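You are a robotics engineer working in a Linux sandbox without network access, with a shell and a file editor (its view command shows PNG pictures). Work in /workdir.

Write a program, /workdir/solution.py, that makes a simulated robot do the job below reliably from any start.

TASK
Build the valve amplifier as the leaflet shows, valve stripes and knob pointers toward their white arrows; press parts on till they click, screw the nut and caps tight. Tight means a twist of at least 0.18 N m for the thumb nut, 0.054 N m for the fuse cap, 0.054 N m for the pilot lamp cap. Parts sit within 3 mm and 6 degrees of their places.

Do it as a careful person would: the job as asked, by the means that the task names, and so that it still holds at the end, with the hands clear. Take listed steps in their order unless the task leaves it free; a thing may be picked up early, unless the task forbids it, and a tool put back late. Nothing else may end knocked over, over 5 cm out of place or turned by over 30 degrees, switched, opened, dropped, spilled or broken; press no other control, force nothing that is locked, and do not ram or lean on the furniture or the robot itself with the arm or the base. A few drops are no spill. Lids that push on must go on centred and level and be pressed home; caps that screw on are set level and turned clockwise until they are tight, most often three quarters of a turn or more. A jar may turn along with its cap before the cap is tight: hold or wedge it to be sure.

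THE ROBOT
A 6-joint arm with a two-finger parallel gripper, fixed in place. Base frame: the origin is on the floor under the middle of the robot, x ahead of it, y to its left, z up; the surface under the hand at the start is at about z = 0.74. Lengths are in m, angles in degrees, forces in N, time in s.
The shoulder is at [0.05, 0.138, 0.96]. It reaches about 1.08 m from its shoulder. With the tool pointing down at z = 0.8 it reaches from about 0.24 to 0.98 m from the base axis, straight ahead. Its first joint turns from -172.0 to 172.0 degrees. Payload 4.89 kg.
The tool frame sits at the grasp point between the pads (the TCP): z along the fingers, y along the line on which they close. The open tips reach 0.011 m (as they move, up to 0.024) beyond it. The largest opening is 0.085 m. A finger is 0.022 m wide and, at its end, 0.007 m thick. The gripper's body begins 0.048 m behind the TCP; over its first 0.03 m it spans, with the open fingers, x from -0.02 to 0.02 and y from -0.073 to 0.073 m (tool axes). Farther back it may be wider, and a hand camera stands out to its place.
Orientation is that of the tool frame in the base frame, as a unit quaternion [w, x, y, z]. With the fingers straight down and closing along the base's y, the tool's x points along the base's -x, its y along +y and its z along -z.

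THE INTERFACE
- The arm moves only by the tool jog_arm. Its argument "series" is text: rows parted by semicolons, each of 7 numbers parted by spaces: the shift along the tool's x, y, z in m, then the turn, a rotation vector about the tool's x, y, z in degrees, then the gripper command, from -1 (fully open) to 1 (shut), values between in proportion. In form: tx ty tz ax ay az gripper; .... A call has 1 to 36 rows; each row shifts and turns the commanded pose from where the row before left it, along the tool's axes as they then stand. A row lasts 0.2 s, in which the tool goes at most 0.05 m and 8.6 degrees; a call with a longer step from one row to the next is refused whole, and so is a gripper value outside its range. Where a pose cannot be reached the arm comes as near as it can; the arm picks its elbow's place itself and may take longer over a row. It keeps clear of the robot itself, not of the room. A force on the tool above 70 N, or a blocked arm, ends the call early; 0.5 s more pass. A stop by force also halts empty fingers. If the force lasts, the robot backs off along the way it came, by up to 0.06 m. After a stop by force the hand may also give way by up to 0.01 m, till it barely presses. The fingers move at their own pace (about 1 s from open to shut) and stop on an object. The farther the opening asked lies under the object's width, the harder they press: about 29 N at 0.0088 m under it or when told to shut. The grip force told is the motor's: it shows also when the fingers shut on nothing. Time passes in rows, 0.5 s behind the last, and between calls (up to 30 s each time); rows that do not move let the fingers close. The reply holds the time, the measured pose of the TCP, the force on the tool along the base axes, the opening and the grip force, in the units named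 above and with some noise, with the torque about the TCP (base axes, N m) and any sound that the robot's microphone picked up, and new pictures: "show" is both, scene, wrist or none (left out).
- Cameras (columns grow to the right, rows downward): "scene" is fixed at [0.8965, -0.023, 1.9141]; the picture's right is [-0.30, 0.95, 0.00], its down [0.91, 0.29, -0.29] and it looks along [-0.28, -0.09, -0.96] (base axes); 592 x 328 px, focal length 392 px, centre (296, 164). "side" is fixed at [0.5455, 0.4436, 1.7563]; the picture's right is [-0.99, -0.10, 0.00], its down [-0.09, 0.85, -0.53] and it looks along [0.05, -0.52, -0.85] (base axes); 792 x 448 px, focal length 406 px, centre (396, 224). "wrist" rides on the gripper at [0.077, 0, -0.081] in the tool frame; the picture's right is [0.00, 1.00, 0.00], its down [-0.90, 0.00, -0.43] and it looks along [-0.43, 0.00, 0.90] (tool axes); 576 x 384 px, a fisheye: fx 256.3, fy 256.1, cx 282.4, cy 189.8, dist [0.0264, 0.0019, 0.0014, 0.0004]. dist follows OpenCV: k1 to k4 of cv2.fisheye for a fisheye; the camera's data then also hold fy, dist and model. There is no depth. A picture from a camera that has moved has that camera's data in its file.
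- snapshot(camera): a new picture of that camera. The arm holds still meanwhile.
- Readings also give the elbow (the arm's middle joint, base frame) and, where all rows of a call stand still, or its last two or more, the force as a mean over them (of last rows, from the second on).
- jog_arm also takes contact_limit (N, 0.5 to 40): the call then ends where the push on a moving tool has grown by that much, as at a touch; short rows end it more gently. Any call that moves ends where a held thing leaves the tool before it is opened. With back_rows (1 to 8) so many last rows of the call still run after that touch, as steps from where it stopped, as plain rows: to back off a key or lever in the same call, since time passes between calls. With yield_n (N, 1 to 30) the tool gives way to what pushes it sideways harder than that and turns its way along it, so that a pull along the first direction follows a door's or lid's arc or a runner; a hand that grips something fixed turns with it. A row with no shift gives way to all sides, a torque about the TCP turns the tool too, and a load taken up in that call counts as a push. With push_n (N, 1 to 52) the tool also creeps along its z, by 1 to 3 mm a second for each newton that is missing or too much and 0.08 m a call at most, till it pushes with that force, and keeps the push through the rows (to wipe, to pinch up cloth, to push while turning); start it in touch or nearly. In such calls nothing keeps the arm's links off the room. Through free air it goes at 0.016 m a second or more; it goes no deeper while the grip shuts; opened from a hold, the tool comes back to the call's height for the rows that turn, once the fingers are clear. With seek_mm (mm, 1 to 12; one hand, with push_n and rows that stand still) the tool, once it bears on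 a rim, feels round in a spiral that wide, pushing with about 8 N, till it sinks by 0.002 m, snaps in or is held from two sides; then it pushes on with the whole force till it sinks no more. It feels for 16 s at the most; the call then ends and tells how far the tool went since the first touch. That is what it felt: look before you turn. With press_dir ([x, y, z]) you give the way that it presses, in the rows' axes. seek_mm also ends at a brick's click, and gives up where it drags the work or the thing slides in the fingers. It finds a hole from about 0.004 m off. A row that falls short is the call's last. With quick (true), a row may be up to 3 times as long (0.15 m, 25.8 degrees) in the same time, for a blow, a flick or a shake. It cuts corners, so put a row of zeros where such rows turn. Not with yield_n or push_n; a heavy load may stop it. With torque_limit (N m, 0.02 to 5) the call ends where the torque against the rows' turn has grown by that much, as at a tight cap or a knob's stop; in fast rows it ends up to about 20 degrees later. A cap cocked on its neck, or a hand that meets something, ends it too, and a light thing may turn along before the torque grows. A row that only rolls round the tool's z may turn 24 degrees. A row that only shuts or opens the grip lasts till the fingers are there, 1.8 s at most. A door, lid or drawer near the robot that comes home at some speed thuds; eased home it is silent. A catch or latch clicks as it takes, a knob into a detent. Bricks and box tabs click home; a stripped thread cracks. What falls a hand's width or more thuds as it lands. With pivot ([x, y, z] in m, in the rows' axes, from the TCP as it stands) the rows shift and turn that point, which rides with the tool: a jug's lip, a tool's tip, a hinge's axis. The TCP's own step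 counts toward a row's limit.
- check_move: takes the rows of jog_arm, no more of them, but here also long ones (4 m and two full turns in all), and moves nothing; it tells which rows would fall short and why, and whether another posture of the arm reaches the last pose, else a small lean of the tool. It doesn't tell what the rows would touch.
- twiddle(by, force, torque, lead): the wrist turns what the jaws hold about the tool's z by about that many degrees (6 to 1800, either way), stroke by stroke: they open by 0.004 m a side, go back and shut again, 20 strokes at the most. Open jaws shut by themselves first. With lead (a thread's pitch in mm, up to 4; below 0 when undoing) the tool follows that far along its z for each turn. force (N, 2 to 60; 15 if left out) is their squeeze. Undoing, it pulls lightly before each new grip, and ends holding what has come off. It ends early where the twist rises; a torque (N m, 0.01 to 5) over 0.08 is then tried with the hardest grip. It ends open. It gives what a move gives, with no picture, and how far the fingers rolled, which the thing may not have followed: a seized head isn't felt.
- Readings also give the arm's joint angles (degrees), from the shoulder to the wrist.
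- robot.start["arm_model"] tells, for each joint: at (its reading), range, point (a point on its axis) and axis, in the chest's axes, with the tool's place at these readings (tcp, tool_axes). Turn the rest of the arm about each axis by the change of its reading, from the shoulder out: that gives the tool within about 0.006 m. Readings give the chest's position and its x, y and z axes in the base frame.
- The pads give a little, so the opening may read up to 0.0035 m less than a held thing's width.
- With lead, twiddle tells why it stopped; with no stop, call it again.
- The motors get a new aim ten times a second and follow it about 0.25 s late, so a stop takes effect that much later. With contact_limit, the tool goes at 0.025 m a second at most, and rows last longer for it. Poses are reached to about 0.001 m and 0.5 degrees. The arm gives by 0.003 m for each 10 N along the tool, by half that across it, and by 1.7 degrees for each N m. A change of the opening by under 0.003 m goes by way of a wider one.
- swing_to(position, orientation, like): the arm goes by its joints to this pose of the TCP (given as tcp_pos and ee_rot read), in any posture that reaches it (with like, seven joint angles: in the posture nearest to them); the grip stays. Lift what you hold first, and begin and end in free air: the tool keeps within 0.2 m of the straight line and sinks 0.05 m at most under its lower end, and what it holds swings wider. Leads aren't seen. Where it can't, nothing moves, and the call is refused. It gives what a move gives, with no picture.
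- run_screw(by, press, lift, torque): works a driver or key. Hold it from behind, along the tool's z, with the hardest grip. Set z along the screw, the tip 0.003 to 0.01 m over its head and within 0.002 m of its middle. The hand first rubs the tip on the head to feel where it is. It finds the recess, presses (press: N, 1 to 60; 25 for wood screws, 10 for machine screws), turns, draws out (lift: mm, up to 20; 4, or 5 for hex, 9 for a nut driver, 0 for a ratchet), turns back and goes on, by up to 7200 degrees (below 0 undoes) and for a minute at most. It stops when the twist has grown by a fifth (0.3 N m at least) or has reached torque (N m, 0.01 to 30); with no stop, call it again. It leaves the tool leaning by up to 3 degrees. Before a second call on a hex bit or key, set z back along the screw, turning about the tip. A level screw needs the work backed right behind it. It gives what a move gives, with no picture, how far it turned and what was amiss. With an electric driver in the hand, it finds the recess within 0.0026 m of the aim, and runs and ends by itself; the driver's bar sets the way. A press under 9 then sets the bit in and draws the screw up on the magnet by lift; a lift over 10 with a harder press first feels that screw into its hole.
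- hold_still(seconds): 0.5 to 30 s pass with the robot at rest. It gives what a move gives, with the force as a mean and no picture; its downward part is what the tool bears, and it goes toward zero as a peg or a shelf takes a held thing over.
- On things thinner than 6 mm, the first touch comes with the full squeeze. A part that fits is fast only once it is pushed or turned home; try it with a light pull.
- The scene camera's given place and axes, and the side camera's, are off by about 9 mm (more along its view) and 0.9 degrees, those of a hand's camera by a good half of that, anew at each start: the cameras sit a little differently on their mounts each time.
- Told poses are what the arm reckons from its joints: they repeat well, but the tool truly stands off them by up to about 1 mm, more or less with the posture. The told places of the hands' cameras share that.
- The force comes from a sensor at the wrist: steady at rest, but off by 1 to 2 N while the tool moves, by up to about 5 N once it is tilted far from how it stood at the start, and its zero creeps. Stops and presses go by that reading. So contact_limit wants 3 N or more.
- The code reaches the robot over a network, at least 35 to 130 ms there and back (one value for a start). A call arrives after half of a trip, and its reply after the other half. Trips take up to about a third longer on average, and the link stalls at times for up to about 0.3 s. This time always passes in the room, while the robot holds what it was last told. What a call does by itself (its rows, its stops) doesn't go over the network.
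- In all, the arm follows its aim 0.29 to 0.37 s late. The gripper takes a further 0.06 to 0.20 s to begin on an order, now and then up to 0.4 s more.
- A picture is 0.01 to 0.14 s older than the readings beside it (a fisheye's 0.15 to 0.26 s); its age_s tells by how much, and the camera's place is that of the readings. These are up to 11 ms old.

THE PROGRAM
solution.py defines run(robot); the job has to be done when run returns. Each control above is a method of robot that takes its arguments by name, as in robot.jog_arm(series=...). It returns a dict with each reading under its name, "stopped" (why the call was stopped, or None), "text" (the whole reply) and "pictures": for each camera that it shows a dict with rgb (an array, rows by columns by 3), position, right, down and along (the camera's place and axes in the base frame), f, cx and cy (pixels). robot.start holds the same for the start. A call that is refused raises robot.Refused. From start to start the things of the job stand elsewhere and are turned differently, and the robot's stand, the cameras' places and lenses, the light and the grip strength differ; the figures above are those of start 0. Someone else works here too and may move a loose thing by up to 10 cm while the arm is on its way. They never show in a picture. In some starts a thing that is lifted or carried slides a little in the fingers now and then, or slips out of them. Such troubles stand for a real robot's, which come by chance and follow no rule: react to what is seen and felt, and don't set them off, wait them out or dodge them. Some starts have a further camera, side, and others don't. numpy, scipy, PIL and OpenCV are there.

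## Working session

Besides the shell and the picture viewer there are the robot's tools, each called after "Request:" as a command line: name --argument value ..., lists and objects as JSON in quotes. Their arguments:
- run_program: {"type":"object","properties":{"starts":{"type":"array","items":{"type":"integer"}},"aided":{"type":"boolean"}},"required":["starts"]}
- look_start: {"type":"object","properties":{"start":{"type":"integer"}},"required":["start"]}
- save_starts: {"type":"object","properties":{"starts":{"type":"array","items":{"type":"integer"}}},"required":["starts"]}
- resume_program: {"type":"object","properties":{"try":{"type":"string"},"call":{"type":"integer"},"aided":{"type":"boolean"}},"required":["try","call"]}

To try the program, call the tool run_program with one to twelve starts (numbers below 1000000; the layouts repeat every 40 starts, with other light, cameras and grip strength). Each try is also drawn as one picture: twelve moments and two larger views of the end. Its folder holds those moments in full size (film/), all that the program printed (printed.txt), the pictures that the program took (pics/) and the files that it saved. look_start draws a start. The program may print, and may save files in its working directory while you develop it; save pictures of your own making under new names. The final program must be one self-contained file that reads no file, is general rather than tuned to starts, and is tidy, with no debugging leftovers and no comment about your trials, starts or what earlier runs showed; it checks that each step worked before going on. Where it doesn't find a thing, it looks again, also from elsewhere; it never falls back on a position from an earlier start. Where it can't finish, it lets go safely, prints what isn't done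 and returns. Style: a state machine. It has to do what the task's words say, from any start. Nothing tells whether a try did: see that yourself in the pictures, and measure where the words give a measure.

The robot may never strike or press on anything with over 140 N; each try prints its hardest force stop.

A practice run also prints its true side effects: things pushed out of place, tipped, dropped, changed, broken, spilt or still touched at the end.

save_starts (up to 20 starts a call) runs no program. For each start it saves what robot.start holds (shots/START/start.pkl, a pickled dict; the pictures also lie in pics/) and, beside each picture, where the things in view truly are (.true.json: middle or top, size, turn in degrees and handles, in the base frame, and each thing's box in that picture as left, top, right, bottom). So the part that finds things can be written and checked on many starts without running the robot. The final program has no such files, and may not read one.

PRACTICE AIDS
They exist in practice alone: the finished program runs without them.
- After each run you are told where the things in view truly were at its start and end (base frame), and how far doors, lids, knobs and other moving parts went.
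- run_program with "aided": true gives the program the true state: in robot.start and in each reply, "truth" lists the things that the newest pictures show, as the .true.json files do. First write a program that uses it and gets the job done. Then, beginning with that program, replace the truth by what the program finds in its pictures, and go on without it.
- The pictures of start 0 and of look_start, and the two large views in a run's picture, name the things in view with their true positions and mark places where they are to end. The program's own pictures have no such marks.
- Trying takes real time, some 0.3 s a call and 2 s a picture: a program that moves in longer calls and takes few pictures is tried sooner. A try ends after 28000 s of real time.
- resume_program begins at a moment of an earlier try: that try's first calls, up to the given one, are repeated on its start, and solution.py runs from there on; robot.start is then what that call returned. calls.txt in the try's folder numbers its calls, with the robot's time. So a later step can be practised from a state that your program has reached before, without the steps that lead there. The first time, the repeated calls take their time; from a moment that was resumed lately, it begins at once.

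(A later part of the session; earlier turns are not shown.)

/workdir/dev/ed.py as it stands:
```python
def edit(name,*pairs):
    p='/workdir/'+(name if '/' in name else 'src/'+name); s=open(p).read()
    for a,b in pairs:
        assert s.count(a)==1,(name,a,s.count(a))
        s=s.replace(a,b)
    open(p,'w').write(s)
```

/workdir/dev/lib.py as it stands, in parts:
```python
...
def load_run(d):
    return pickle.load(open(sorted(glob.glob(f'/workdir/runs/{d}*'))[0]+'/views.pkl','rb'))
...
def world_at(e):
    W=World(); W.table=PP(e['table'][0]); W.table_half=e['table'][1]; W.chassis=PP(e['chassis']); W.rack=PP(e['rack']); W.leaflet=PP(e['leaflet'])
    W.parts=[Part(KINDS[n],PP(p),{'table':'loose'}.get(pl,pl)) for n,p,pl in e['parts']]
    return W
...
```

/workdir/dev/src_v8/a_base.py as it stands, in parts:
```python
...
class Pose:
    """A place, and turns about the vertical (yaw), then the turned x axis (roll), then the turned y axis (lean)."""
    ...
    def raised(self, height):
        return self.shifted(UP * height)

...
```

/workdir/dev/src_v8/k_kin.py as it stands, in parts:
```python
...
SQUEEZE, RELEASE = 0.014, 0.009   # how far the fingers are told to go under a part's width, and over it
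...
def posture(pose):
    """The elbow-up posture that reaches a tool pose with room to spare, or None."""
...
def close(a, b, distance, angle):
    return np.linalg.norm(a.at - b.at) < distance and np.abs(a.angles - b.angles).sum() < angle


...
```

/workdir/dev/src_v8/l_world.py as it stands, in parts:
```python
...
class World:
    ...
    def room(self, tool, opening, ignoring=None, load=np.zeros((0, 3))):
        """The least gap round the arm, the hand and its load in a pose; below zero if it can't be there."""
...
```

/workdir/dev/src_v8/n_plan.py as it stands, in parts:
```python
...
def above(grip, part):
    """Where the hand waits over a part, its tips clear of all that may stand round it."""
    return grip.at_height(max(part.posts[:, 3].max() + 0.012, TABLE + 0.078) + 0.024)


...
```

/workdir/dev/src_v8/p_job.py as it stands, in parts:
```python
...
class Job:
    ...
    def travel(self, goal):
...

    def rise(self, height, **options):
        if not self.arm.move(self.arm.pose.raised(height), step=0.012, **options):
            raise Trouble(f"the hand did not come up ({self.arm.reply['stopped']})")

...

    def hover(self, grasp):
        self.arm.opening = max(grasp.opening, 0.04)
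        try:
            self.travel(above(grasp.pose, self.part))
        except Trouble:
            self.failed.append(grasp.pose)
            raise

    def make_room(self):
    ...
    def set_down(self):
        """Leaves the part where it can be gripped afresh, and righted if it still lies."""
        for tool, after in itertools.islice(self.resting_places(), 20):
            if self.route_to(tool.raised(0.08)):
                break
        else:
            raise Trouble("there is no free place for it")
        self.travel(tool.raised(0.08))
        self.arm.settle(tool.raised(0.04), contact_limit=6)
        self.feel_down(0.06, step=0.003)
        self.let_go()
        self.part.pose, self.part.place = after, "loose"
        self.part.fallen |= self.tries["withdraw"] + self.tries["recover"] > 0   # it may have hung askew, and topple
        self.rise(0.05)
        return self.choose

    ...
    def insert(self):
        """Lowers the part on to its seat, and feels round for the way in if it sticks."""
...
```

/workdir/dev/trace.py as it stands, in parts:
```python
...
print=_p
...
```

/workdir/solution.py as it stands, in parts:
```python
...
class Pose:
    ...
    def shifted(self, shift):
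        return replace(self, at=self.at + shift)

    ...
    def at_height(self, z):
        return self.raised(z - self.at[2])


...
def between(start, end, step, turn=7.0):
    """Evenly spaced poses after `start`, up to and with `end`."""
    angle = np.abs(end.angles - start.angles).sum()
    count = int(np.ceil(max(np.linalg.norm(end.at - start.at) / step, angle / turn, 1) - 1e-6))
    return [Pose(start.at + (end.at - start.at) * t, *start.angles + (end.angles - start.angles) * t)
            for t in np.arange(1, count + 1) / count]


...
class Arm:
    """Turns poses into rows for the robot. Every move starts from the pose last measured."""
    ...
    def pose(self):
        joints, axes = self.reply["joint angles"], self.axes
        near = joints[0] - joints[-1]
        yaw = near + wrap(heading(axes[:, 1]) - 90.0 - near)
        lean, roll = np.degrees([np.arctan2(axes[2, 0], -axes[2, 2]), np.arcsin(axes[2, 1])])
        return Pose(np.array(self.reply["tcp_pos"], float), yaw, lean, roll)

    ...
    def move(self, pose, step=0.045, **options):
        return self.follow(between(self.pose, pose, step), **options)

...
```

```bash
cd /workdir && cat dev/lib.py | head -40; python3 - <<'E'
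import sys; sys.path.insert(0,'/workdir')
import glob
src=''.join(open(f).read() for f in sorted(glob.glob('/workdir/src/*.py')))
exec(src)
for p in [Pose(np.array([0.177,-0.483,0.881]),-207,35),Pose(np.array([0.248,-0.646,0.793]),-169,-45)]:
    j=posture(p); print(j and (j.base,j.elbow,j.wrist,j.twist))
import pickle
s=pickle.load(open('/workdir/shots/0/start.pkl','rb'))
for j in s['arm_model']['joints'] if isinstance(s['arm_model'],dict) and 'joints' in s['arm_model'] else [s['arm_model']]: print(j)
E
ls runs/044_start44; grep -n "" runs/044_start44/calls.txt | sed -n 186,196p
```

```text
import glob,pickle,sys,time
for _f in sorted(glob.glob('/workdir/src/*.py')): exec(compile(open(_f).read(),_f,'exec'))
def datasets(pat='runs/01[45]_*'):
    for d in sorted(glob.glob(pat)):
        try: T,L=pickle.load(open(d+'/log.pkl','rb'))
        except FileNotFoundError: continue
        T=list(T)
        for l in L:
            for t in l[5] or []:
                if not any(spacing(t['centre'],u['centre'])<0.005 for u in T): T.append(t)
        yield d,T,L
def save(n,im): cv2.imwrite('/workdir/v/'+n+'.png',np.clip(im,0,255).astype(np.uint8)[...,::-1] if im.ndim==3 else np.clip(im,0,255).astype(np.uint8))
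def tile(T,n):
    T=list(T)
    while len(T)%n: T.append(T[0]*0)
    return np.vstack([np.hstack(T[i:i+n]) for i in range(0,len(T),n)])
def views_of(L,cam=None):
    cam=cam or Camera()
    V=[View(l[1],cam,Pose(l[2],l[3],l[4]),FULL_OPENING) for l in L]
    cam.mat=mat_tint(V[3])
    return V,cam
def world_of(d,L):
    m,mat,ta,ty,half,ca,cy,ra,ry,la,ly=pickle.load(open('/workdir/dev/fixed.pkl','rb'))[d]
    V,cam=views_of(L,Camera(m,mat,4)); W=World(); W.table=Pose(ta,ty); W.table_half=half; W.chassis=Pose(ca,cy); W.rack=Pose(ra,ry); W.leaflet=Pose(la,ly)
    return V,W
KINDS={k.name:k for k in [s.kind for s in STEPS]}
def PP(t): return t and Pose(*t)
def load_run(d):
    return pickle.load(open(sorted(glob.glob(f'/workdir/runs/{d}*'))[0]+'/views.pkl','rb'))
def cam_of(e): return Camera(e['mount'].copy(),e['cast'] if 'cast' in e else np.zeros(2) if e['mat'] is None else (e['mat']-MAT_TINT)*0.96,3)
def view_at(e):
    pic=dict(e['pic']); pic['rgb']=cv2.imdecode(pic['rgb'],1)
    return View(pic,cam_of(e),PP(e['tool']),e['opening'])
def world_at(e):
    W=World(); W.table=PP(e['table'][0]); W.table_half=e['table'][1]; W.chassis=PP(e['chassis']); W.rack=PP(e['rack']); W.leaflet=PP(e['leaflet'])
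    W.parts=[Part(KINDS[n],PP(p),{'table':'loose'}.get(pl,pl)) for n,p,pl in e['parts']]
    return W
def overlay(v,kind,pose,half=45,z=2.5,col=(0,255,0),im=None,c=None):
    c=v.project(pose.to_world(UP*kind.height/2)).astype(int) if c is None else c
    if im is None: im=cv2.resize(cv2.getRectSubPix(v.rgb,(2*half,2*half),(c[0]-0.5,c[1]-0.5)),None,fx=z,fy=z,interpolation=cv2.INTER_CUBIC)
(np.float64(-109.51442517876134), np.float64(134.38179468841886), np.float64(55.34119659886217), np.float64(99.11292096580814))
(np.float64(-70.76171849786195), np.float64(86.05314626507537), np.float64(134.4117577842455), np.float64(101.57170328081452))
{'at': [4.01, 3.59, 0.0, 99.83, 103.45, 90.02, 3.97], 'range': [[-170.0, 170.0], [-95.0, 112.0], [0.0, 0.0], [2.0, 164.0], [-66.0, 273.0], [-170.0, 170.0], [-175.0, 175.0]], 'point': [[0.06, 0.0, 0.0], [0.0504, 0.1377, 0.0], [0.0504, 0.1377, 0.0], [0.0861, 0.0088, 0.4242], [0.4665, 0.0355, 0.3332], [0.4576, 0.1622, 0.3332], [0.5574, 0.1691, 0.2332]], 'axis': [[0.0, 0.0, 1.0], [-0.0699, 0.9976, 0.0], [0.0, 0.0, 0.0], [-0.0699, 0.9976, 0.0], [0.0699, -0.9976, 0.0], [-0.9976, -0.0699, -0.0005], [0.0005, -0.0004, -1.0]], 'slides': [False, False, False, False, False, False, False], 'tcp': [0.5575, 0.1691, 0.0912], 'tool_axes': [[-1.0, -0.0007, -0.0005], [-0.0007, 1.0, -0.0004], [0.0005, -0.0004, -1.0]]}
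calls.txt
film
film.png
pics
printed.txt
solution.py
trace.txt
views.pkl
186:186 429.3 s jog_arm
187:187 430.4 s jog_arm
188:188 434.5 s jog_arm
189:189 435.8 s jog_arm
190:190 437.9 s jog_arm
191:191 443.4 s jog_arm
192:192 444.4 s jog_arm
193:193 445.3 s jog_arm
194:194 446.2 s jog_arm
195:195 447.2 s jog_arm
196:196 448.1 s jog_arm
```

```bash
cd /workdir && cat src/l_world.py
```

```text
# ---------------------------------------------------------------- what stands where

# The fittings on the chassis, as upright cylinders (x, y, radius, top).
FIXTURES = np.array([(*BOLT, 3, 50), (*LAMP_HOLDER, 13, 13), (*FUSE_HOLDER, 10.3, 24),
                     *((*at, 4, 16) for at in SHAFTS), *((*at, 18.5, 12) for at in CUPS),
                     *((*at, 17, 4) for at in SOCKETS)]) * MM
FAINT = 0.22   # the least score at which a fallen part counts as seen


@dataclass(eq=False)
class Part:
    """A part of the kit. Its pose is that of its foot, with x toward its mark."""
    kind: Kind
    pose: Pose
    place: str = "loose"     # or in the rack, in the hand, lost, or on the chassis
    score: float = 0.0
    contrast: float = None   # that of its mark, once it has been seen from close by
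    fallen: bool = False     # it has had a fall, and may stand or lie in any way

    def point(self, share):
        """The point of its axis at this share of its height."""
        return self.pose.to_world(UP * self.kind.height * share)

    @property
    def posts(self):
        """Upright cylinders (x, y, radius, top) that together hold it."""
        if not self.pose.lean:
            return np.array([(*self.pose.at[:2], radius, self.pose.at[2] + top) for radius, top in self.kind.hull])
        radius, top = self.kind.radius, self.kind.radius * np.hypot(*self.pose.axes[:2, 2])
        return np.array([(x, y, radius, z + top) for x, y, z in map(self.point, np.linspace(0, 1, 7))])

    def overlaps(self, other):
        return bool((spacing(self.posts[:, None], other.posts) < self.posts[:, 2:3] + other.posts[:, 2]).any())


def box_gap(points, pose, half):
    """How far points are from a box that stands under `pose`."""
    local = pose.to_local(points)
    return np.maximum(np.max(np.abs(local[..., :2]) - half, axis=-1), local[..., 2])


class World:
    """The table, the furniture on it, and the parts."""

    def __init__(self):
        self.table = self.table_half = self.chassis = self.rack = self.leaflet = None
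        self.parts = []
        self.bare = None      # points of the table with nothing on or near them at the outset
        self.clutter = None   # a function: how far places are covered by things that are no parts

    @property
    def loose(self):
        return [part for part in self.parts if part.place == "loose"]

    @property
    def boxes(self):
        """The chassis and the rack, as far as they have been found, each with half its sides."""
        return [(pose, half) for pose, half in ((self.chassis, CHASSIS_HALF), (self.rack, RACK_HALF)) if pose]

    def forget(self, part):
        self.parts = [other for other in self.parts if other is not part]

    def without(self, *parts):
        """A copy of the world in which these parts are missing."""
        world = copy.copy(self)
        world.parts = [part for part in self.parts if part not in parts]
        return world

    def carry_along(self, place, new):
        """Sets a new pose for the chassis or the rack; the parts on it go with it."""
        old = getattr(self, place)
        for part in self.parts:
            if part.place == place:
                part.pose = Pose(new.to_world(old.to_local(part.pose.at)), part.pose.yaw + new.yaw - old.yaw)
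        setattr(self, place, new)

    def in_rack(self, slot):
        return Pose(self.rack.to_world(np.array(slot) * MM), self.rack.yaw - 90.0)

    def sort_twins(self):
        """Of a cap and a knob that look alike, the cap is the one that shows the least of a pointer."""
        def contrast(part):
            return TWIN_CONTRAST + (0.01 if part.kind.mark else -0.01) if part.contrast is None else part.contrast

        for cap, knob in TWINS:
            twins = [part for part in self.loose if part.kind in (cap, knob) and not part.pose.lean]
            wanted = not any(part.kind is cap and part not in twins for part in self.parts)
            for rank, part in enumerate(sorted(twins, key=contrast)):
                plain = len(twins) > 1 or part.contrast is None or part.contrast < TWIN_CONTRAST
                part.kind = cap if rank == 0 and plain and wanted else knob

    def floor(self, points):
        """The height of what is under the points: the table, the rack or the chassis."""
        height = np.full(np.shape(points)[:-1], TABLE)
        for pose, half in self.boxes:
            height = np.where((np.abs(pose.to_local(points)[..., :2]) < half).all(-1), pose.at[2], height)
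        return height

    def inside_table(self, points):
        return np.min(self.table_half - np.abs(self.table.to_local(points)[..., :2]), axis=-1)

    def map_table(self, plan):
        """Notes where the table is bare, and where it is covered by something other than the kit."""
        mat, seen = plan.layer("mat", TABLE)
        bare = (blur(mat * seen, 5) > 0.93) & (self.inside_table(plan.points) > 0.04)
        self.bare = plan.points[bare][::5] + UP * TABLE
        covered = (blur(mat, 3) < 0.15) & seen
        for pose, half in self.boxes:   # these hide a strip of the table
            covered &= box_gap(plan.points, pose, half) > 0.07
        for part in self.loose:
            covered &= spacing(plan.points, part.pose.at) > part.kind.radius + 0.03
        covered = ndimage.binary_dilation(covered, iterations=4).astype(float)
        self.clutter = RegularGridInterpolator(plan.lines, covered, bounds_error=False, fill_value=1.0)

    def in_work_area(self, points):
        """On the table, within reach, and not among the things that stand past the rack."""
        past_rack = (points - self.rack.at) @ unit((self.rack.at - self.chassis.at) * [1, 1, 0])
        return (self.inside_table(points) > 0) & (past_rack < 0.14) & (spacing(points, SHOULDER) < 1.1)

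    def wall_gap(self, points):
        """How far points are inside the table's edges; a wall may stand a little past any but the robot's."""
        local, robot = (self.table.to_local(p)[..., :2] for p in (points, np.zeros(3)))
        gaps, robot_gaps = (np.concatenate([self.table_half - p, self.table_half + p], -1) for p in (local, robot))
        return np.delete(gaps, robot_gaps.argmin(), axis=-1).min(-1)

    def furniture_gap(self, points):
        gaps = [np.ones(points.shape[:-1]), *(box_gap(points, pose, half) for pose, half in self.boxes)]
        if self.leaflet:
            x, y, z = np.moveaxis(self.leaflet.to_local(points), -1, 0)
            face = (z * LEAFLET_DEPTH - y * LEAFLET_HEIGHT) / np.hypot(LEAFLET_DEPTH, LEAFLET_HEIGHT)
            limits = [np.abs(x) - LEAFLET_HALF, face, y - LEAFLET_DEPTH - 0.01, z - LEAFLET_HEIGHT]
            gaps.append(np.max(limits, axis=0) - 0.004)
        return np.min(gaps, axis=0)

    def posts(self, ignoring=None):
        """Parts and fittings as upright cylinders (x, y, radius, top), but not those at the point `ignoring`."""
        things = [(part.pose.at, part.posts) for part in self.parts if part.place != "hand"]
        for x, y, radius, top in FIXTURES if self.chassis else ():
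            at = self.chassis.to_world([x, y, top])
            things.append((at, [(*at[:2], radius, at[2])]))
        kept = [rows for at, rows in things if ignoring is None or spacing(at, ignoring) > 0.008]
        return np.vstack([np.zeros((0, 4)), *kept])

    def gap(self, points, ignoring=None):
        """How far each point is from everything but the table top."""
        posts = self.posts(ignoring)
        to_posts = np.maximum(spacing(points[..., None, :], posts) - posts[:, 2], points[..., 2:] - posts[:, 3])
        gaps = [to_posts.min(-1, initial=1.0), self.furniture_gap(points), self.wall_gap(points) + 0.008]
        return np.min(gaps, axis=0)

    def room(self, tool, opening, ignoring=None, load=np.zeros((0, 3))):
        """The least gap round the arm, the hand and its load in a pose; below zero if it can't be there."""
        joints = posture(tool)
        if joints is None:
            return -1.0
        hand = tool.to_world(np.vstack([hand_points(round(opening, 3)), load]))
        if hand[:, 2].min() < TABLE + MM:
            return -1.0
        centres, radii = joints.spheres[:, :3], joints.spheres[:, 3]
        links = np.minimum(self.gap(centres), centres[:, 2] - TABLE) - radii - 0.008
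        return float(min(self.gap(hand, ignoring).min(), links.min()))

    def in_sight(self, view, point):
        """Whether a point is in the picture, and not behind the furniture or the parts that stand on that."""
        if not view.shows(point[None])[0]:
            return False
        return self.without(*self.loose).gap(np.linspace(point, view.at, 60)[1:], point).min() > 0


def seat_point(world, step, height=None):
    return world.chassis.to_world(np.array([*step.spot, step.seat if height is None else height]) * MM)


def examine(views, world, kind, near, **spans):
    """Fits a part near this pose in the views that show it best."""
    middle = near.to_world(UP * kind.height * 0.7)
    views = sorted((view for view in views if world.in_sight(view, middle)), key=lambda view: -view.scale(middle))[:3]
    pose, score = align(views, part_outline(kind, whole=bool(near.lean)), near, **spans)
    if views and kind.square and pose.lean % 180:
        score *= ramp(grain(views[0], kind, pose), -0.6, 0.15)
    return Part(kind, pose, score=float(score * ramp(colour_share(views, kind, pose), -0.2, 0.5)))


def find_loose(views, world, centre, half):
    """All that looks like a loose part standing on the table, the likeliest first."""
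    plan = Plan(views, centre, half, cell=0.004)
    free = (world.inside_table(plan.points) > 0.008) & (world.furniture_gap(plan.points + UP * (TABLE + 0.01)) > 0)
    found = []
    for kind in LOOSE:
        cues = [(kind.colour, 0.012, 0.6 * kind.radius)]
        if kind is CAPACITOR:
            cues = [(kind.colour, 0.028, kind.radius)]
        if kind is SHIELD:
            cues = [(kind.colour, kind.height, 0.012), ("hollow", kind.height, 0.005)]
        span = 0.008 + 0.15 * kind.height
        found += [examine(views, world, kind, Pose(point + UP * TABLE), x=span, y=span)
                  for colour, height, size in cues for point in plan.spots(colour, TABLE + height, size, free)[:12]]
    kept = []
    for part in sorted(found, key=lambda part: -part.score):
        if not any(map(part.overlaps, kept)):
            kept.append(part)
    return kept


def credit(view, world, figure, fit):
    """A fit's score, weighed by how well the part then fills the `figure` and keeps out of the furniture."""
    kind, middle, score = fit.kind, fit.point(0.5), fit.score
    if kind.mark == "pointer" and not fit.pose.lean:
        score += 0.3 * np.clip(read_mark(view, kind, fit.pose)[1], 0, 0.5)
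    boxes = [pose.to_world(np.vstack([rectangle(half + MM, z) for z in (0, TABLE - pose.at[2])]))
             for pose, half in world.boxes if world.floor(middle) == TABLE]
    room = world.furniture_gap(middle) / min(kind.radius, kind.height / 2)
    return float(score * ramp(snugness(view, figure, fit, boxes), -0.1, 0.7) * ramp(room, -1.0, 0.8))


def find_fallen(view, world, kind, centre, half):
    """Fits of a part that may stand or lie in any way on the table, the rack or the chassis."""
    def corners(x, y, radius, top):
        return np.vstack([circle(radius + MM, (x, y, z), 12) for z in (world.floor(np.array([x, y, 0])), top)])

    def beside(posts):
        return view.clear * (1 - silhouette(view, [corners(*post) for post in posts]))

    unknown = beside(world.posts())
    if kind in (TRANSFORMER, CAPACITOR):   # no fitting has their colour, so they can be made out in front of one
        unknown = np.maximum(unknown, view.colours[kind.colour] * beside(p for part in world.parts for p in part.posts))
    figure = unknown * (1 - np.max([view.colours[ground] for ground in ("mat", "teal", "wood")], axis=0))
    model, region = kind, unknown
    if kind.colour == "black":   # its top may gleam, and a shadow is as dark as its side
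        model, region = replace(kind, colour="gloss"), figure
    view.colours["sought"] = region * view.colours[model.colour]
    plan = Plan([view], centre[:2], (half, half), cell=0.003)
    floors, (radius, foot, top) = world.floor(plan.points), np.array(kind.band) * MM
    attitudes = [(lean, yaw) for lean in (0, *kind.tilts) for yaw in range(0, 360, 20 if lean % 180 else 360)]
    span, fits = 0.004 + 0.2 * (top - foot), []
    for floor in np.unique(floors):
        level = floor + min(kind.radius, kind.height)
        free = (floors == floor) & world.in_work_area(plan.points) & (world.furniture_gap(plan.points + UP * level) > 0)
        free &= (floor > TABLE) | (world.clutter(plan.points[..., :2]) < 0.5)
        for spot in plan.spots("sought", level, radius, free)[:3]:
            ray = spot + UP * level - view.at
            for lean, yaw in attitudes:
                pose = kind.resting(spot + UP * floor, yaw, lean)
                seen = pose.to_world(UP * (top if kind is SHIELD and not lean else (foot + top) / 2)) - view.at
                fits.append(examine([view], world, model, pose.shifted(ray * seen[2] / ray[2] - seen),
                                    x=span, y=0.007, yaw=12 if lean % 180 else 0))
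    return [Part(kind, fit.pose, score=credit(view, world, figure, fit)) for fit in fits]


def find_lost(view, world, step, point, tried, window=0.22):
    """A step's part that has fallen round this point, perhaps on to its own fitting or back into the rack.

    A fit counts for less at the places that have already been `tried` for it in vain.
    """
    kind, half, fits = step.kind, (step.entry - step.seat) / 2, []
    fitting = Pose(seat_point(world, step, step.seat + half), world.chassis.yaw + step.facing)
    if spacing(fitting.at, point) < window:
        fits.append(examine([view], world, kind, fitting, x=0.002, y=0.002, z=(half + 1) * MM))
    for slot in (world.in_rack(slot) for sort, slot in RACK_SLOTS if sort is kind):
        if all(spacing(slot.at, part.pose.at) > 0.01 for part in world.parts):
            fits.append(examine([view], world, kind, slot, x=0.002, y=0.002))
    fits = [fit for fit in fits if fit.score > 0.3] + find_fallen(view, world, kind, point, window)
    for fit in fits:
        fit.score *= 0.7 ** sum(spacing(fit.point(0.5), at) < 0.008 for at in tried)
        fit.fallen = True
    return max((fit for fit in fits if fit.score > FAINT), key=lambda fit: fit.score, default=None)


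def find_near(view, world, part):
    """The best fit of a part that may have rolled or toppled; where it was thought to be counts for more."""
    same = examine([view], world, part.kind, part.pose, x=0.008, y=0.008, yaw=15 if part.pose.lean % 180 else 0)
    fits = find_fallen(view, world.without(part), part.kind, part.point(0.5), 0.07)
    best = max(fits, key=lambda fit: fit.score, default=same)
    best = best if best.score > 1.08 * same.score else same
    if looks_reversed(view, part.kind, best.pose):
        best.pose = Pose(best.point(1), best.pose.yaw + 180.0, 180.0 - best.pose.lean)
    return best if best.score > FAINT else None


def displaced(view, world):
    """The loose parts that do not show where they were."""
    return [part for part in world.loose if world.in_sight(view, part.point(0.5))
            and examine([view], world, part.kind, part.pose, x=0.004, y=0.004).score < FAINT]


def refresh(views, world, centre, half):
    """Brings the list of loose parts up to date with these views. Gives the doubtful finds."""
    for part in world.loose:
        showing = [view for view in views if world.in_sight(view, part.point(0.5))]
        middle = circle(0.005, part.point(0.5))
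        bare = [sample(view.colours["mat"], view.project(middle)).mean() > 0.8 for view in showing]
        if bare and all(bare) and examine(showing, world, part.kind, part.pose, x=0.005, y=0.005).score < 0.3:
            world.forget(part)
    doubtful = []
    for found in find_loose(views, world, centre, half):
        same = next(filter(found.overlaps, world.loose), None)
        if found.score < 0.43:
            doubtful += [] if same else [found]
        elif not same:
            world.parts.append(found)
        elif same.kind in LOOSE and same.kind.colour == found.kind.colour and not same.pose.lean \
                and spacing(same.pose.at, found.pose.at) > 0.004:
            same.pose, same.score = found.pose, found.score
    return doubtful
```

```bash
cd /workdir && python3 - <<'E'
exec(open('/workdir/dev/lib.py').read())
V=load_run('044_start44')
e=[v for v in V if v['n']<=188][-1]
W=world_at(e); print(e['n'],e['part'],W.chassis,W.rack,W.leaflet)
E
cat src/*.py > solution.py; cat >> solution.py <<'E'

def run(robot):
    arm=Arm(robot)
    arm.move(arm.pose.at_height(1.15))
    def rows(goal):
        at,axes=arm.pose.at,arm.axes; out=[]
        for pose in between(arm.pose,goal,0.01,2):
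            turn = Rotation.from_matrix(axes.T @ pose.tool_axes).as_rotvec(degrees=True)
            out.append([*(pose.at - at) @ axes, *turn]); at, axes = pose.at, pose.tool_axes
        return ";".join(" ".join(f"{v:.6f}" for v in (*r,-1)) for r in out[:36])
    for p in [Pose(np.array([0.4,-0.45,1.1]),-100,0),Pose(np.array([0.25,-0.55,1.0]),-190,10),Pose(np.array([0.177,-0.483,0.881]),-207,35)]:
        print(arm.move(p),arm.pose,arm.reply['joint angles'])
    for d,dl in (((0.1,0,0),0),((0,0.1,0),0),((-0.1,0,0),0),((0,0,0),20),((0,0,-0.05),0)):
        p=arm.pose; g=replace(p.shifted(np.array(d)),lean=p.lean+dl)
        print(d,dl,robot.check_move(series=rows(g))['text'][:400])
E
```

```text
182 ('cream knob', (array([ 0.22437336, -0.6504871 ,  0.7537101 ]), np.float64(12.514933523152965), np.float64(95.0), np.float64(0.0)), 'loose') Pose(at=array([ 0.57056507, -0.39385287,  0.79611838]), yaw=np.float64(-137.94473270589444), lean=0.0, roll=0.0) Pose(at=array([ 0.70214617, -0.04561076,  0.762     ]), yaw=np.float64(-119.69294490206246), lean=np.float64(0.0), roll=np.float64(0.0)) Pose(at=array([ 0.65214894, -0.53385605,  0.74      ]), yaw=np.float64(-137.34653911803971), lean=np.float64(0.0), roll=np.float64(0.0))
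```

Request:
run_program --starts '[44]'

```text
start 44: the program ran to its end; ended at 12 s after 9 calls; force stops 0; side effects: none; picture: runs/045_start44/film.png
truly, at the start (base frame, m): amplifier chassis middle [0.57, -0.395, 0.793], turned -138.0 degrees; ring transformer middle [0.321, -0.255, 0.755], turned 88.0 degrees; clamping washer middle [0.688, -0.002, 0.773], turned -120.0 degrees; rectifier valve middle [0.72, 0.054, 0.802], turned -100.0 degrees; power valve middle [0.747, -0.036, 0.794], turned -135.0 degrees; power valve middle [0.779, 0.02, 0.794], turned -90.0 degrees; small valve middle [0.684, -0.147, 0.783], turned -145.0 degrees; small valve middle [0.625, -0.113, 0.783], turned -110.0 degrees; valve shield middle [0.356, -0.566, 0.772], turned 43.0 degrees; valve shield middle [0.231, -0.574, 0.772], turned 104.0 degrees; can capacitor middle [0.476, -0.612, 0.765], turned -104.0 degrees; can capacitor middle [0.265, -0.381, 0.765], turned 5.0 degrees; red knob middle [0.278, -0.463, 0.75], turned 59.0 degrees; cream knob middle [0.447, -0.73, 0.75], turned -85.0 degrees; cream knob middle [0.372, -0.796, 0.75], turned 4.0 degrees; black knob middle [0.427, -0.534, 0.75], turned -71.0 degrees
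truly, at the end (base frame, m): amplifier chassis middle [0.57, -0.395, 0.793], turned -138.0 degrees; ring transformer middle [0.321, -0.255, 0.755], turned 88.0 degrees; clamping washer middle [0.688, -0.002, 0.773], turned -120.0 degrees; rectifier valve middle [0.72, 0.054, 0.802], turned -100.0 degrees; power valve middle [0.747, -0.036, 0.794], turned -135.0 degrees; power valve middle [0.779, 0.02, 0.794], turned -90.0 degrees; small valve middle [0.684, -0.147, 0.783], turned -145.0 degrees; small valve middle [0.625, -0.113, 0.783], turned -110.0 degrees; valve shield middle [0.356, -0.566, 0.772], turned 43.0 degrees; valve shield middle [0.231, -0.574, 0.772], turned 104.0 degrees; can capacitor middle [0.476, -0.612, 0.765], turned -104.0 degrees; can capacitor middle [0.265, -0.381, 0.765], turned 5.0 degrees; red knob middle [0.278, -0.463, 0.75], turned 59.0 degrees; cream knob middle [0.447, -0.73, 0.75], turned -85.0 degrees; cream knob middle [0.372, -0.796, 0.75], turned 4.0 degrees; black knob middle [0.427, -0.534, 0.75], turned -71.0 degrees
True Pose(at=array([ 0.3997, -0.4503,  1.0993]), yaw=-99.97810441000661, lean=np.float64(0.014091900820147633), roll=np.float64(0.16142630503003946)) [-66.8, 7.8, 0.0, 88.1, 95.9, 89.8, 33.2]
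True Pose(at=array([ 0.2494, -0.5501,  0.9995]), yaw=-190.016979616613, lean=np.float64(10.131685843592503), roll=np.float64(-0.08163607674048609)) [-88.6, 11.1, 0.0, 100.2, 113.2, 80.1, 101.6]
True Pose(at=array([ 0.1765, -0.4823,  0.8824]), yaw=-206.96147782371634, lean=np.float64(34.74949072078351), roll=np.float64(0.17287192611897606)) [-109.5, 7.7, 0.0, 134.5, 147.5, 55.6, 99.2]
(0.1, 0, 0) 0 every row is in reach
(0, 0.1, 0) 0 would fall short: row 1, 2, 3, 4, 5, 6, 7, 8, 9, 10 (row 1: the arm would meet the robot's body; short by 0.007 m and 0.0 degrees; no clear posture reaches the last pose from here; it does with the tool turned by [-13.0, -6.0, -6.0] degrees about the base axes)
(-0.1, 0, 0) 0 would fall short: row 1, 2, 3, 4, 5, 6, 7, 8, 9, 10 (row 1: the arm would meet the robot's body; short by 0.006 m and 0.0 degrees; no clear posture reaches the last pose from here; it does with the tool turned by [14.0, 27.0, 0.0] degrees about the base axes)
(0, 0, 0) 20 every row is in reach
(0, 0, -0.05) 0 every row is in reach
```

```bash
cd /workdir && python3 - <<'E'
exec(open('/workdir/dev/ed.py').read())
edit('p_job.py',
('''    def hover(self, grasp):
        self.arm.opening = max(grasp.opening, 0.04)
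        try:
            self.travel(above(grasp.pose, self.part))
        except Trouble:
            self.failed.append(grasp.pose)
            raise
''','''    def hover(self, grasp):
        self.arm.opening = max(grasp.opening, 0.04)
        self.travel_over(grasp.pose, above(grasp.pose, self.part))
'''),
('''    def rise(self, height, **options):''','''    def travel_over(self, grip, goal):
        """Travels to a pose over a grip, which counts as blocked if the arm does not get there."""
        try:
            self.travel(goal)
        except Trouble:
            self.failed.append(grip)
            raise

    def rise(self, height, **options):'''),
('''            if world.room(tool, self.width + RELEASE) > 0.01 \\
                    and (not after.lean''','''            blocked = any(close(tool, other, 0.1, 40) for other in self.failed)
            if not blocked and world.room(tool, self.width + RELEASE) > 0.01 \\
                    and (not after.lean'''),
('''        self.travel(tool.raised(0.08))
''','''        self.travel_over(tool, tool.raised(0.08))
'''))
E
./build.sh
```

```text
(no output)
```

Request:
run_program --starts '[93,94,95,96,97,98,99,100]'

```text
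start 93: the program ran to its end; ended at 1195 s after 460 calls; force stops 0; side effects: none; picture: runs/046_start93/film.png
truly, at the start (base frame, m): amplifier chassis middle [0.808, -0.17, 0.793], turned -90.0 degrees; ring transformer middle [0.894, -0.417, 0.755], turned -86.0 degrees; clamping washer middle [0.656, 0.206, 0.773], turned -95.0 degrees; fuse middle [0.65, 0.142, 0.768], turned -95.0 degrees; rectifier valve middle [0.661, 0.27, 0.802], turned -75.0 degrees; power valve middle [0.723, 0.2, 0.794], turned -110.0 degrees; power valve middle [0.729, 0.264, 0.794], turned -65.0 degrees; small valve middle [0.712, 0.073, 0.783], turned -120.0 degrees; small valve middle [0.645, 0.078, 0.783], turned -85.0 degrees; valve shield middle [0.693, -0.371, 0.772], turned 10.0 degrees; valve shield middle [0.782, -0.378, 0.772], turned -128.0 degrees; can capacitor middle [0.789, -0.623, 0.765], turned 116.0 degrees; can capacitor middle [0.786, -0.459, 0.765], turned -24.0 degrees; red knob middle [0.566, -0.423, 0.75], turned -169.0 degrees; cream knob middle [0.631, -0.154, 0.75], turned 101.0 degrees; cream knob middle [0.646, -0.487, 0.75], turned 120.0 degrees
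truly, at the end (base frame, m): amplifier chassis middle [0.808, -0.17, 0.793], turned -90.0 degrees; ring transformer middle [0.866, -0.055, 0.812], turned -176.0 degrees; clamping washer middle [0.866, -0.054, 0.828], turned -68.0 degrees; fuse middle [0.793, -0.039, 0.814], turned -110.0 degrees; rectifier valve middle [0.874, -0.135, 0.84], turned -91.0 degrees; power valve middle [0.874, -0.21, 0.832], turned -89.0 degrees; power valve middle [0.874, -0.285, 0.832], turned -89.0 degrees; small valve middle [0.806, -0.294, 0.821], turned -90.0 degrees; small valve middle [0.806, -0.226, 0.821], turned -90.0 degrees; valve shield middle [0.806, -0.226, 0.829], turned 25.0 degrees; valve shield middle [0.806, -0.294, 0.829], turned -128.0 degrees; can capacitor middle [0.806, -0.162, 0.821], turned 116.0 degrees; can capacitor middle [0.804, -0.102, 0.821], turned -24.0 degrees; red knob middle [0.74, -0.115, 0.81], turned -91.0 degrees; cream knob middle [0.74, -0.175, 0.81], turned -90.0 degrees; cream knob middle [0.74, -0.235, 0.81], turned -90.0 degrees
left 0 [] 0set_down; 2pick:the part has slipped out of the fingers; 2search; 5set_down; 6set_down; 12set_down

start 94: the program ran to its end; ended at 1365 s after 479 calls; force stops 0; side effects: none; picture: runs/046_start94/film.png
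truly, at the start (base frame, m): amplifier chassis middle [0.689, -0.078, 0.793], turned -82.0 degrees; ring transformer middle [0.664, -0.331, 0.755], turned -88.0 degrees; clamping washer middle [0.716, 0.284, 0.773], turned -78.0 degrees; fuse middle [0.729, 0.222, 0.768], turned -78.0 degrees; rectifier valve middle [0.704, 0.347, 0.802], turned -58.0 degrees; power valve middle [0.783, 0.298, 0.794], turned -93.0 degrees; power valve middle [0.77, 0.361, 0.794], turned -48.0 degrees; small valve middle [0.809, 0.173, 0.783], turned -103.0 degrees; small valve middle [0.742, 0.159, 0.783], turned -68.0 degrees; valve shield middle [0.59, -0.526, 0.772], turned 82.0 degrees; valve shield middle [0.522, -0.262, 0.772], turned -101.0 degrees; can capacitor middle [0.837, -0.481, 0.765], turned 110.0 degrees; can capacitor middle [0.607, -0.4, 0.765], turned -11.0 degrees; red knob middle [0.716, -0.585, 0.75], turned -94.0 degrees; cream knob middle [0.736, -0.301, 0.75], turned 174.0 degrees; cream knob middle [0.735, -0.419, 0.75], turned -91.0 degrees
truly, at the end (base frame, m): amplifier chassis middle [0.688, -0.078, 0.793], turned -82.0 degrees; ring transformer middle [0.729, 0.044, 0.812], turned -13.0 degrees; clamping washer middle [0.729, 0.044, 0.828], turned -53.0 degrees; fuse middle [0.655, 0.049, 0.814], turned -79.0 degrees; rectifier valve middle [0.748, -0.034, 0.84], turned -82.0 degrees; power valve middle [0.759, -0.108, 0.832], turned -82.0 degrees; power valve middle [0.769, -0.182, 0.832], turned -83.0 degrees; small valve middle [0.703, -0.201, 0.821], turned -80.0 degrees; small valve middle [0.694, -0.134, 0.821], turned -82.0 degrees; valve shield middle [0.703, -0.201, 0.829], turned 97.0 degrees; valve shield middle [0.694, -0.134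, 0.829], turned -86.0 degrees; can capacitor middle [0.684, -0.07, 0.821], turned 109.0 degrees; can capacitor middle [0.674, -0.011, 0.821], turned 57.0 degrees; red knob middle [0.612, -0.033, 0.81], turned -81.0 degrees; cream knob middle [0.621, -0.092, 0.81], turned -81.0 degrees; cream knob middle [0.63, -0.152, 0.81], turned -82.0 degrees
left 0 [] 0pick:the part has slipped out of the fingers; 0search*2; 0aim:the part has slipped out of the fingers; 2set_down; 6search*2; 7set_down; 10set_down; 11aim:the part has slipped out of the fingers; 11search; 11set_down; 12set_down

start 95: the program ran to its end; ended at 1180 s after 410 calls; force stops 0; side effects: none; picture: runs/046_start95/film.png
truly, at the start (base frame, m): amplifier chassis middle [0.626, -0.154, 0.793], turned 10.0 degrees; ring transformer middle [0.768, -0.38, 0.755], turned -35.0 degrees; clamping washer middle [0.6, 0.167, 0.773], turned -58.0 degrees; fuse middle [0.634, 0.112, 0.768], turned -58.0 degrees; rectifier valve middle [0.567, 0.221, 0.802], turned -38.0 degrees; power valve middle [0.658, 0.202, 0.794], turned -73.0 degrees; power valve middle [0.624, 0.257, 0.794], turned -28.0 degrees; small valve middle [0.726, 0.094, 0.783], turned -83.0 degrees; small valve middle [0.668, 0.058, 0.783], turned -48.0 degrees; valve shield middle [0.783, -0.53, 0.772], turned 86.0 degrees; valve shield middle [0.636, -0.631, 0.772], turned -95.0 degrees; can capacitor middle [0.626, -0.475, 0.765], turned 33.0 degrees; can capacitor middle [0.446, -0.386, 0.765], turned -105.0 degrees; red knob middle [0.609, -0.389, 0.75], turned -104.0 degrees; cream knob middle [0.684, -0.46, 0.75], turned -73.0 degrees; cream knob middle [0.452, -0.458, 0.75], turned 83.0 degrees
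truly, at the end (base frame, m): amplifier chassis middle [0.626, -0.154, 0.793], turned 10.0 degrees; ring transformer middle [0.502, -0.117, 0.812], turned -50.0 degrees; clamping washer middle [0.502, -0.117, 0.828], turned -54.0 degrees; rectifier valve middle [0.58, -0.095, 0.84], turned 10.0 degrees; power valve middle [0.728, -0.069, 0.832], turned 10.0 degrees; power valve middle [0.654, -0.082, 0.832], turned 10.0 degrees; small valve middle [0.748, -0.135, 0.821], turned 10.0 degrees; small valve middle [0.681, -0.147, 0.821], turned 10.0 degrees; valve shield middle [0.748, -0.135, 0.829], turned 85.0 degrees; valve shield middle [0.681, -0.147, 0.829], turned -80.0 degrees; can capacitor middle [0.618, -0.158, 0.821], turned 33.0 degrees; can capacitor middle [0.559, -0.17, 0.821], turned -105.0 degrees; red knob middle [0.583, -0.231, 0.81], turned 9.0 degrees; cream knob middle [0.701, -0.21, 0.81], turned 10.0 degrees; cream knob middle [0.642, -0.22, 0.81], turned 10.0 degrees; black knob middle [0.761, -0.2, 0.81], turned 10.0 degrees
left 0 [] 5set_down; 7pick:the fingers did not close on the red knob; 10set_down

start 96: the program ran to its end; ended at 1162 s after 420 calls; force stops 0; side effects: none; picture: runs/046_start96/film.png
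truly, at the start (base frame, m): amplifier chassis middle [0.681, -0.115, 0.793], turned -91.0 degrees; ring transformer middle [0.464, -0.173, 0.755], turned -153.0 degrees; clamping washer middle [0.611, 0.249, 0.773], turned -81.0 degrees; fuse middle [0.621, 0.186, 0.768], turned -81.0 degrees; rectifier valve middle [0.601, 0.312, 0.802], turned -61.0 degrees; power valve middle [0.679, 0.259, 0.794], turned -96.0 degrees; power valve middle [0.669, 0.323, 0.794], turned -51.0 degrees; small valve middle [0.699, 0.133, 0.783], turned -106.0 degrees; small valve middle [0.631, 0.122, 0.783], turned -71.0 degrees; valve shield middle [0.664, -0.624, 0.772], turned -91.0 degrees; valve shield middle [0.629, -0.334, 0.772], turned 107.0 degrees; can capacitor middle [0.62, -0.566, 0.765], turned -3.0 degrees; can capacitor middle [0.697, -0.423, 0.765], turned 14.0 degrees; red knob middle [0.557, -0.56, 0.75], turned 16.0 degrees; cream knob middle [0.729, -0.325, 0.75], turned 47.0 degrees; cream knob middle [0.562, -0.488, 0.75], turned 141.0 degrees
truly, at the end (base frame, m): amplifier chassis middle [0.681, -0.115, 0.793], turned -91.0 degrees; ring transformer middle [0.742, -0.001, 0.812], turned 101.0 degrees; clamping washer middle [0.742, -0.001, 0.828], turned -138.0 degrees; fuse middle [0.67, 0.016, 0.814], turned -111.0 degrees; rectifier valve middle [0.748, -0.081, 0.84], turned -91.0 degrees; power valve middle [0.746, -0.156, 0.832], turned -91.0 degrees; power valve middle [0.744, -0.231, 0.832], turned -91.0 degrees; small valve middle [0.676, -0.239, 0.821], turned -91.0 degrees; small valve middle [0.677, -0.171, 0.821], turned -91.0 degrees; valve shield middle [0.676, -0.239, 0.829], turned -76.0 degrees; valve shield middle [0.677, -0.171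, 0.829], turned 137.0 degrees; can capacitor middle [0.679, -0.107, 0.821], turned -3.0 degrees; can capacitor middle [0.678, -0.047, 0.821], turned 14.0 degrees; red knob middle [0.614, -0.058, 0.81], turned -91.0 degrees; cream knob middle [0.611, -0.178, 0.81], turned -92.0 degrees; cream knob middle [0.613, -0.118, 0.81], turned -92.0 degrees
left 0 [] 10make_room; 10set_down; 19set_down

start 97: the program ran to its end; ended at 1156 s after 399 calls; force stops 0; side effects: none; picture: runs/046_start97/film.png
truly, at the start (base frame, m): amplifier chassis middle [0.509, -0.117, 0.793], turned 0.0 degrees; ring transformer middle [0.568, -0.571, 0.755], turned 125.0 degrees; clamping washer middle [0.463, 0.191, 0.773], turned -98.0 degrees; fuse middle [0.454, 0.128, 0.768], turned -98.0 degrees; rectifier valve middle [0.472, 0.255, 0.802], turned -78.0 degrees; power valve middle [0.53, 0.182, 0.794], turned -113.0 degrees; power valve middle [0.539, 0.245, 0.794], turned -68.0 degrees; small valve middle [0.512, 0.055, 0.783], turned -123.0 degrees; small valve middle [0.445, 0.064, 0.783], turned -88.0 degrees; valve shield middle [0.486, -0.306, 0.772], turned -159.0 degrees; valve shield middle [0.723, -0.405, 0.772], turned -79.0 degrees; can capacitor middle [0.687, -0.689, 0.765], turned -112.0 degrees; can capacitor middle [0.656, -0.269, 0.765], turned 80.0 degrees; red knob middle [0.517, -0.372, 0.75], turned -34.0 degrees; cream knob middle [0.577, -0.315, 0.75], turned 51.0 degrees; cream knob middle [0.789, -0.48, 0.75], turned -13.0 degrees
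truly, at the end (base frame, m): amplifier chassis middle [0.509, -0.117, 0.793], turned 0.0 degrees; ring transformer middle [0.394, -0.058, 0.812], turned 125.0 degrees; clamping washer middle [0.393, -0.059, 0.828], turned -146.0 degrees; fuse middle [0.379, -0.131, 0.814], turned -129.0 degrees; rectifier valve middle [0.474, -0.051, 0.84], turned 1.0 degrees; power valve middle [0.549, -0.051, 0.832], turned 1.0 degrees; power valve middle [0.624, -0.051, 0.832], turned -1.0 degrees; small valve middle [0.633, -0.119, 0.821], turned -1.0 degrees; small valve middle [0.565, -0.119, 0.821], turned 0.0 degrees; valve shield middle [0.565, -0.119, 0.829], turned -159.0 degrees; valve shield middle [0.633, -0.119, 0.829], turned -109.0 degrees; can capacitor middle [0.501, -0.119, 0.821], turned -126.0 degrees; can capacitor middle [0.441, -0.121, 0.821], turned 80.0 degrees; red knob middle [0.454, -0.185, 0.81], turned -1.0 degrees; cream knob middle [0.514, -0.185, 0.81], turned 0.0 degrees; cream knob middle [0.574, -0.185, 0.81], turned 0.0 degrees
left 0 [] 12set_down; 12set_down:the part has slipped out of the fingers; 12search

start 98: the program ran to its end; ended at 1251 s after 434 calls; force stops 0; side effects: none; picture: runs/046_start98/film.png
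truly, at the start (base frame, m): amplifier chassis middle [0.557, -0.128, 0.793], turned 164.0 degrees; ring transformer middle [0.869, -0.465, 0.755], turned 43.0 degrees; clamping washer middle [0.684, 0.206, 0.773], turned -90.0 degrees; rectifier valve middle [0.684, 0.27, 0.802], turned -70.0 degrees; power valve middle [0.752, 0.206, 0.794], turned -105.0 degrees; power valve middle [0.752, 0.27, 0.794], turned -60.0 degrees; small valve middle [0.752, 0.078, 0.783], turned -115.0 degrees; small valve middle [0.684, 0.078, 0.783], turned -80.0 degrees; valve shield middle [0.78, -0.545, 0.772], turned -14.0 degrees; valve shield middle [0.564, -0.458, 0.772], turned -178.0 degrees; can capacitor middle [0.52, -0.545, 0.765], turned 144.0 degrees; can capacitor middle [0.726, -0.474, 0.765], turned 130.0 degrees; red knob middle [0.634, -0.302, 0.75], turned 118.0 degrees; cream knob middle [0.653, -0.417, 0.75], turned -81.0 degrees; cream knob middle [0.78, -0.249, 0.75], turned -104.0 degrees; black knob middle [0.629, -0.476, 0.75], turned -174.0 degrees
truly, at the end (base frame, m): amplifier chassis middle [0.556, -0.127, 0.793], turned 164.0 degrees; ring transformer middle [0.651, -0.214, 0.812], turned -17.0 degrees; clamping washer middle [0.651, -0.214, 0.828], turned -102.0 degrees; rectifier valve middle [0.572, -0.2, 0.84], turned 164.0 degrees; power valve middle [0.5, -0.179, 0.832], turned 164.0 degrees; power valve middle [0.428, -0.159, 0.832], turned 165.0 degrees; small valve middle [0.438, -0.091, 0.821], turned 165.0 degrees; small valve middle [0.503, -0.109, 0.821], turned 163.0 degrees; valve shield middle [0.438, -0.091, 0.829], turned 15.0 degrees; valve shield middle [0.503, -0.109, 0.829], turned -178.0 degrees; can capacitor middle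 [0.623, -0.142, 0.821], turned 143.0 degrees; can capacitor middle [0.565, -0.127, 0.821], turned 130.0 degrees; red knob middle [0.628, -0.077, 0.81], turned 163.0 degrees; cream knob middle [0.57, -0.06, 0.81], turned 165.0 degrees; cream knob middle [0.513, -0.044, 0.81], turned 164.0 degrees; black knob middle [0.455, -0.027, 0.81], turned 164.0 degrees
left 0 [] 0set_down; 6set_down

start 99: the program ran to its end; ended at 1095 s after 392 calls; force stops 0; side effects: none; picture: runs/046_start99/film.png
truly, at the start (base frame, m): amplifier chassis middle [0.533, -0.057, 0.793], turned 29.0 degrees; ring transformer middle [0.663, -0.279, 0.755], turned -80.0 degrees; clamping washer middle [0.581, 0.28, 0.773], turned -88.0 degrees; fuse middle [0.583, 0.216, 0.768], turned -88.0 degrees; rectifier valve middle [0.579, 0.344, 0.802], turned -68.0 degrees; power valve middle [0.649, 0.282, 0.794], turned -103.0 degrees; power valve middle [0.647, 0.346, 0.794], turned -58.0 degrees; small valve middle [0.653, 0.154, 0.783], turned -113.0 degrees; small valve middle [0.585, 0.152, 0.783], turned -78.0 degrees; valve shield middle [0.669, -0.414, 0.772], turned 3.0 degrees; valve shield middle [0.512, -0.479, 0.772], turned -126.0 degrees; can capacitor middle [0.595, -0.344, 0.765], turned 177.0 degrees; can capacitor middle [0.56, -0.56, 0.765], turned 174.0 degrees; red knob middle [0.823, -0.332, 0.75], turned -100.0 degrees; cream knob middle [0.769, -0.195, 0.75], turned -24.0 degrees; cream knob middle [0.532, -0.252, 0.75], turned 84.0 degrees
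truly, at the end (base frame, m): amplifier chassis middle [0.533, -0.056, 0.793], turned 28.0 degrees; ring transformer middle [0.404, -0.059, 0.812], turned -80.0 degrees; clamping washer middle [0.404, -0.059, 0.828], turned -42.0 degrees; fuse middle [0.424, -0.13, 0.814], turned -103.0 degrees; rectifier valve middle [0.47, -0.015, 0.84], turned 28.0 degrees; power valve middle [0.536, 0.021, 0.832], turned 29.0 degrees; power valve middle [0.602, 0.057, 0.832], turned 29.0 degrees; small valve middle [0.643, 0.001, 0.821], turned 28.0 degrees; small valve middle [0.583, -0.031, 0.821], turned 27.0 degrees; valve shield middle [0.643, 0.001, 0.829], turned 3.0 degrees; valve shield middle [0.583, -0.031, 0.829], turned -126.0 degrees; can capacitor middle [0.475, -0.092, 0.821], turned 177.0 degrees; can capacitor middle [0.526, -0.061, 0.821], turned 174.0 degrees; red knob middle [0.517, -0.142, 0.81], turned 28.0 degrees; cream knob middle [0.622, -0.085, 0.81], turned 29.0 degrees; cream knob middle [0.569, -0.113, 0.81], turned 28.0 degrees
left 0 [] 6pick:the fingers did not close on the fuse cap

start 100: the program ran to its end; ended at 1220 s after 429 calls; force stops 0; side effects: none; picture: runs/046_start100/film.png
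truly, at the start (base frame, m): amplifier chassis middle [0.725, -0.009, 0.793], turned -178.0 degrees; ring transformer middle [0.635, -0.174, 0.755], turned -179.0 degrees; clamping washer middle [0.703, 0.292, 0.773], turned -89.0 degrees; fuse middle [0.705, 0.228, 0.768], turned -89.0 degrees; rectifier valve middle [0.702, 0.356, 0.802], turned -69.0 degrees; power valve middle [0.771, 0.294, 0.794], turned -104.0 degrees; power valve middle [0.77, 0.358, 0.794], turned -59.0 degrees; small valve middle [0.775, 0.166, 0.783], turned -114.0 degrees; small valve middle [0.707, 0.164, 0.783], turned -79.0 degrees; valve shield middle [0.472, -0.37, 0.772], turned -36.0 degrees; valve shield middle [0.67, -0.264, 0.772], turned -78.0 degrees; can capacitor middle [0.828, -0.382, 0.765], turned 157.0 degrees; can capacitor middle [0.74, -0.57, 0.765], turned -140.0 degrees; red knob middle [0.761, -0.295, 0.75], turned 169.0 degrees; cream knob middle [0.635, -0.355, 0.75], turned -36.0 degrees; cream knob middle [0.868, -0.522, 0.75], turned -91.0 degrees
truly, at the end (base frame, m): amplifier chassis middle [0.725, -0.009, 0.793], turned -178.0 degrees; ring transformer middle [0.843, -0.062, 0.812], turned 121.0 degrees; clamping washer middle [0.842, -0.062, 0.828], turned -86.0 degrees; fuse middle [0.854, 0.01, 0.814], turned -103.0 degrees; rectifier valve middle [0.762, -0.073, 0.84], turned -179.0 degrees; power valve middle [0.687, -0.076, 0.832], turned -178.0 degrees; power valve middle [0.613, -0.079, 0.832], turned -179.0 degrees; small valve middle [0.601, -0.011, 0.821], turned -177.0 degrees; small valve middle [0.669, -0.009, 0.821], turned -178.0 degrees; valve shield middle [0.669, -0.009, 0.829], turned -21.0 degrees; valve shield middle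 [0.601, -0.011, 0.829], turned -122.0 degrees; can capacitor middle [0.793, -0.002, 0.821], turned 157.0 degrees; can capacitor middle [0.733, -0.006, 0.821], turned -140.0 degrees; red knob middle [0.777, 0.061, 0.81], turned -177.0 degrees; cream knob middle [0.717, 0.059, 0.81], turned -177.0 degrees; cream knob middle [0.657, 0.057, 0.81], turned -178.0 degrees
left 0 [] 9set_down; 10set_down; 12set_down; 19search*4
```

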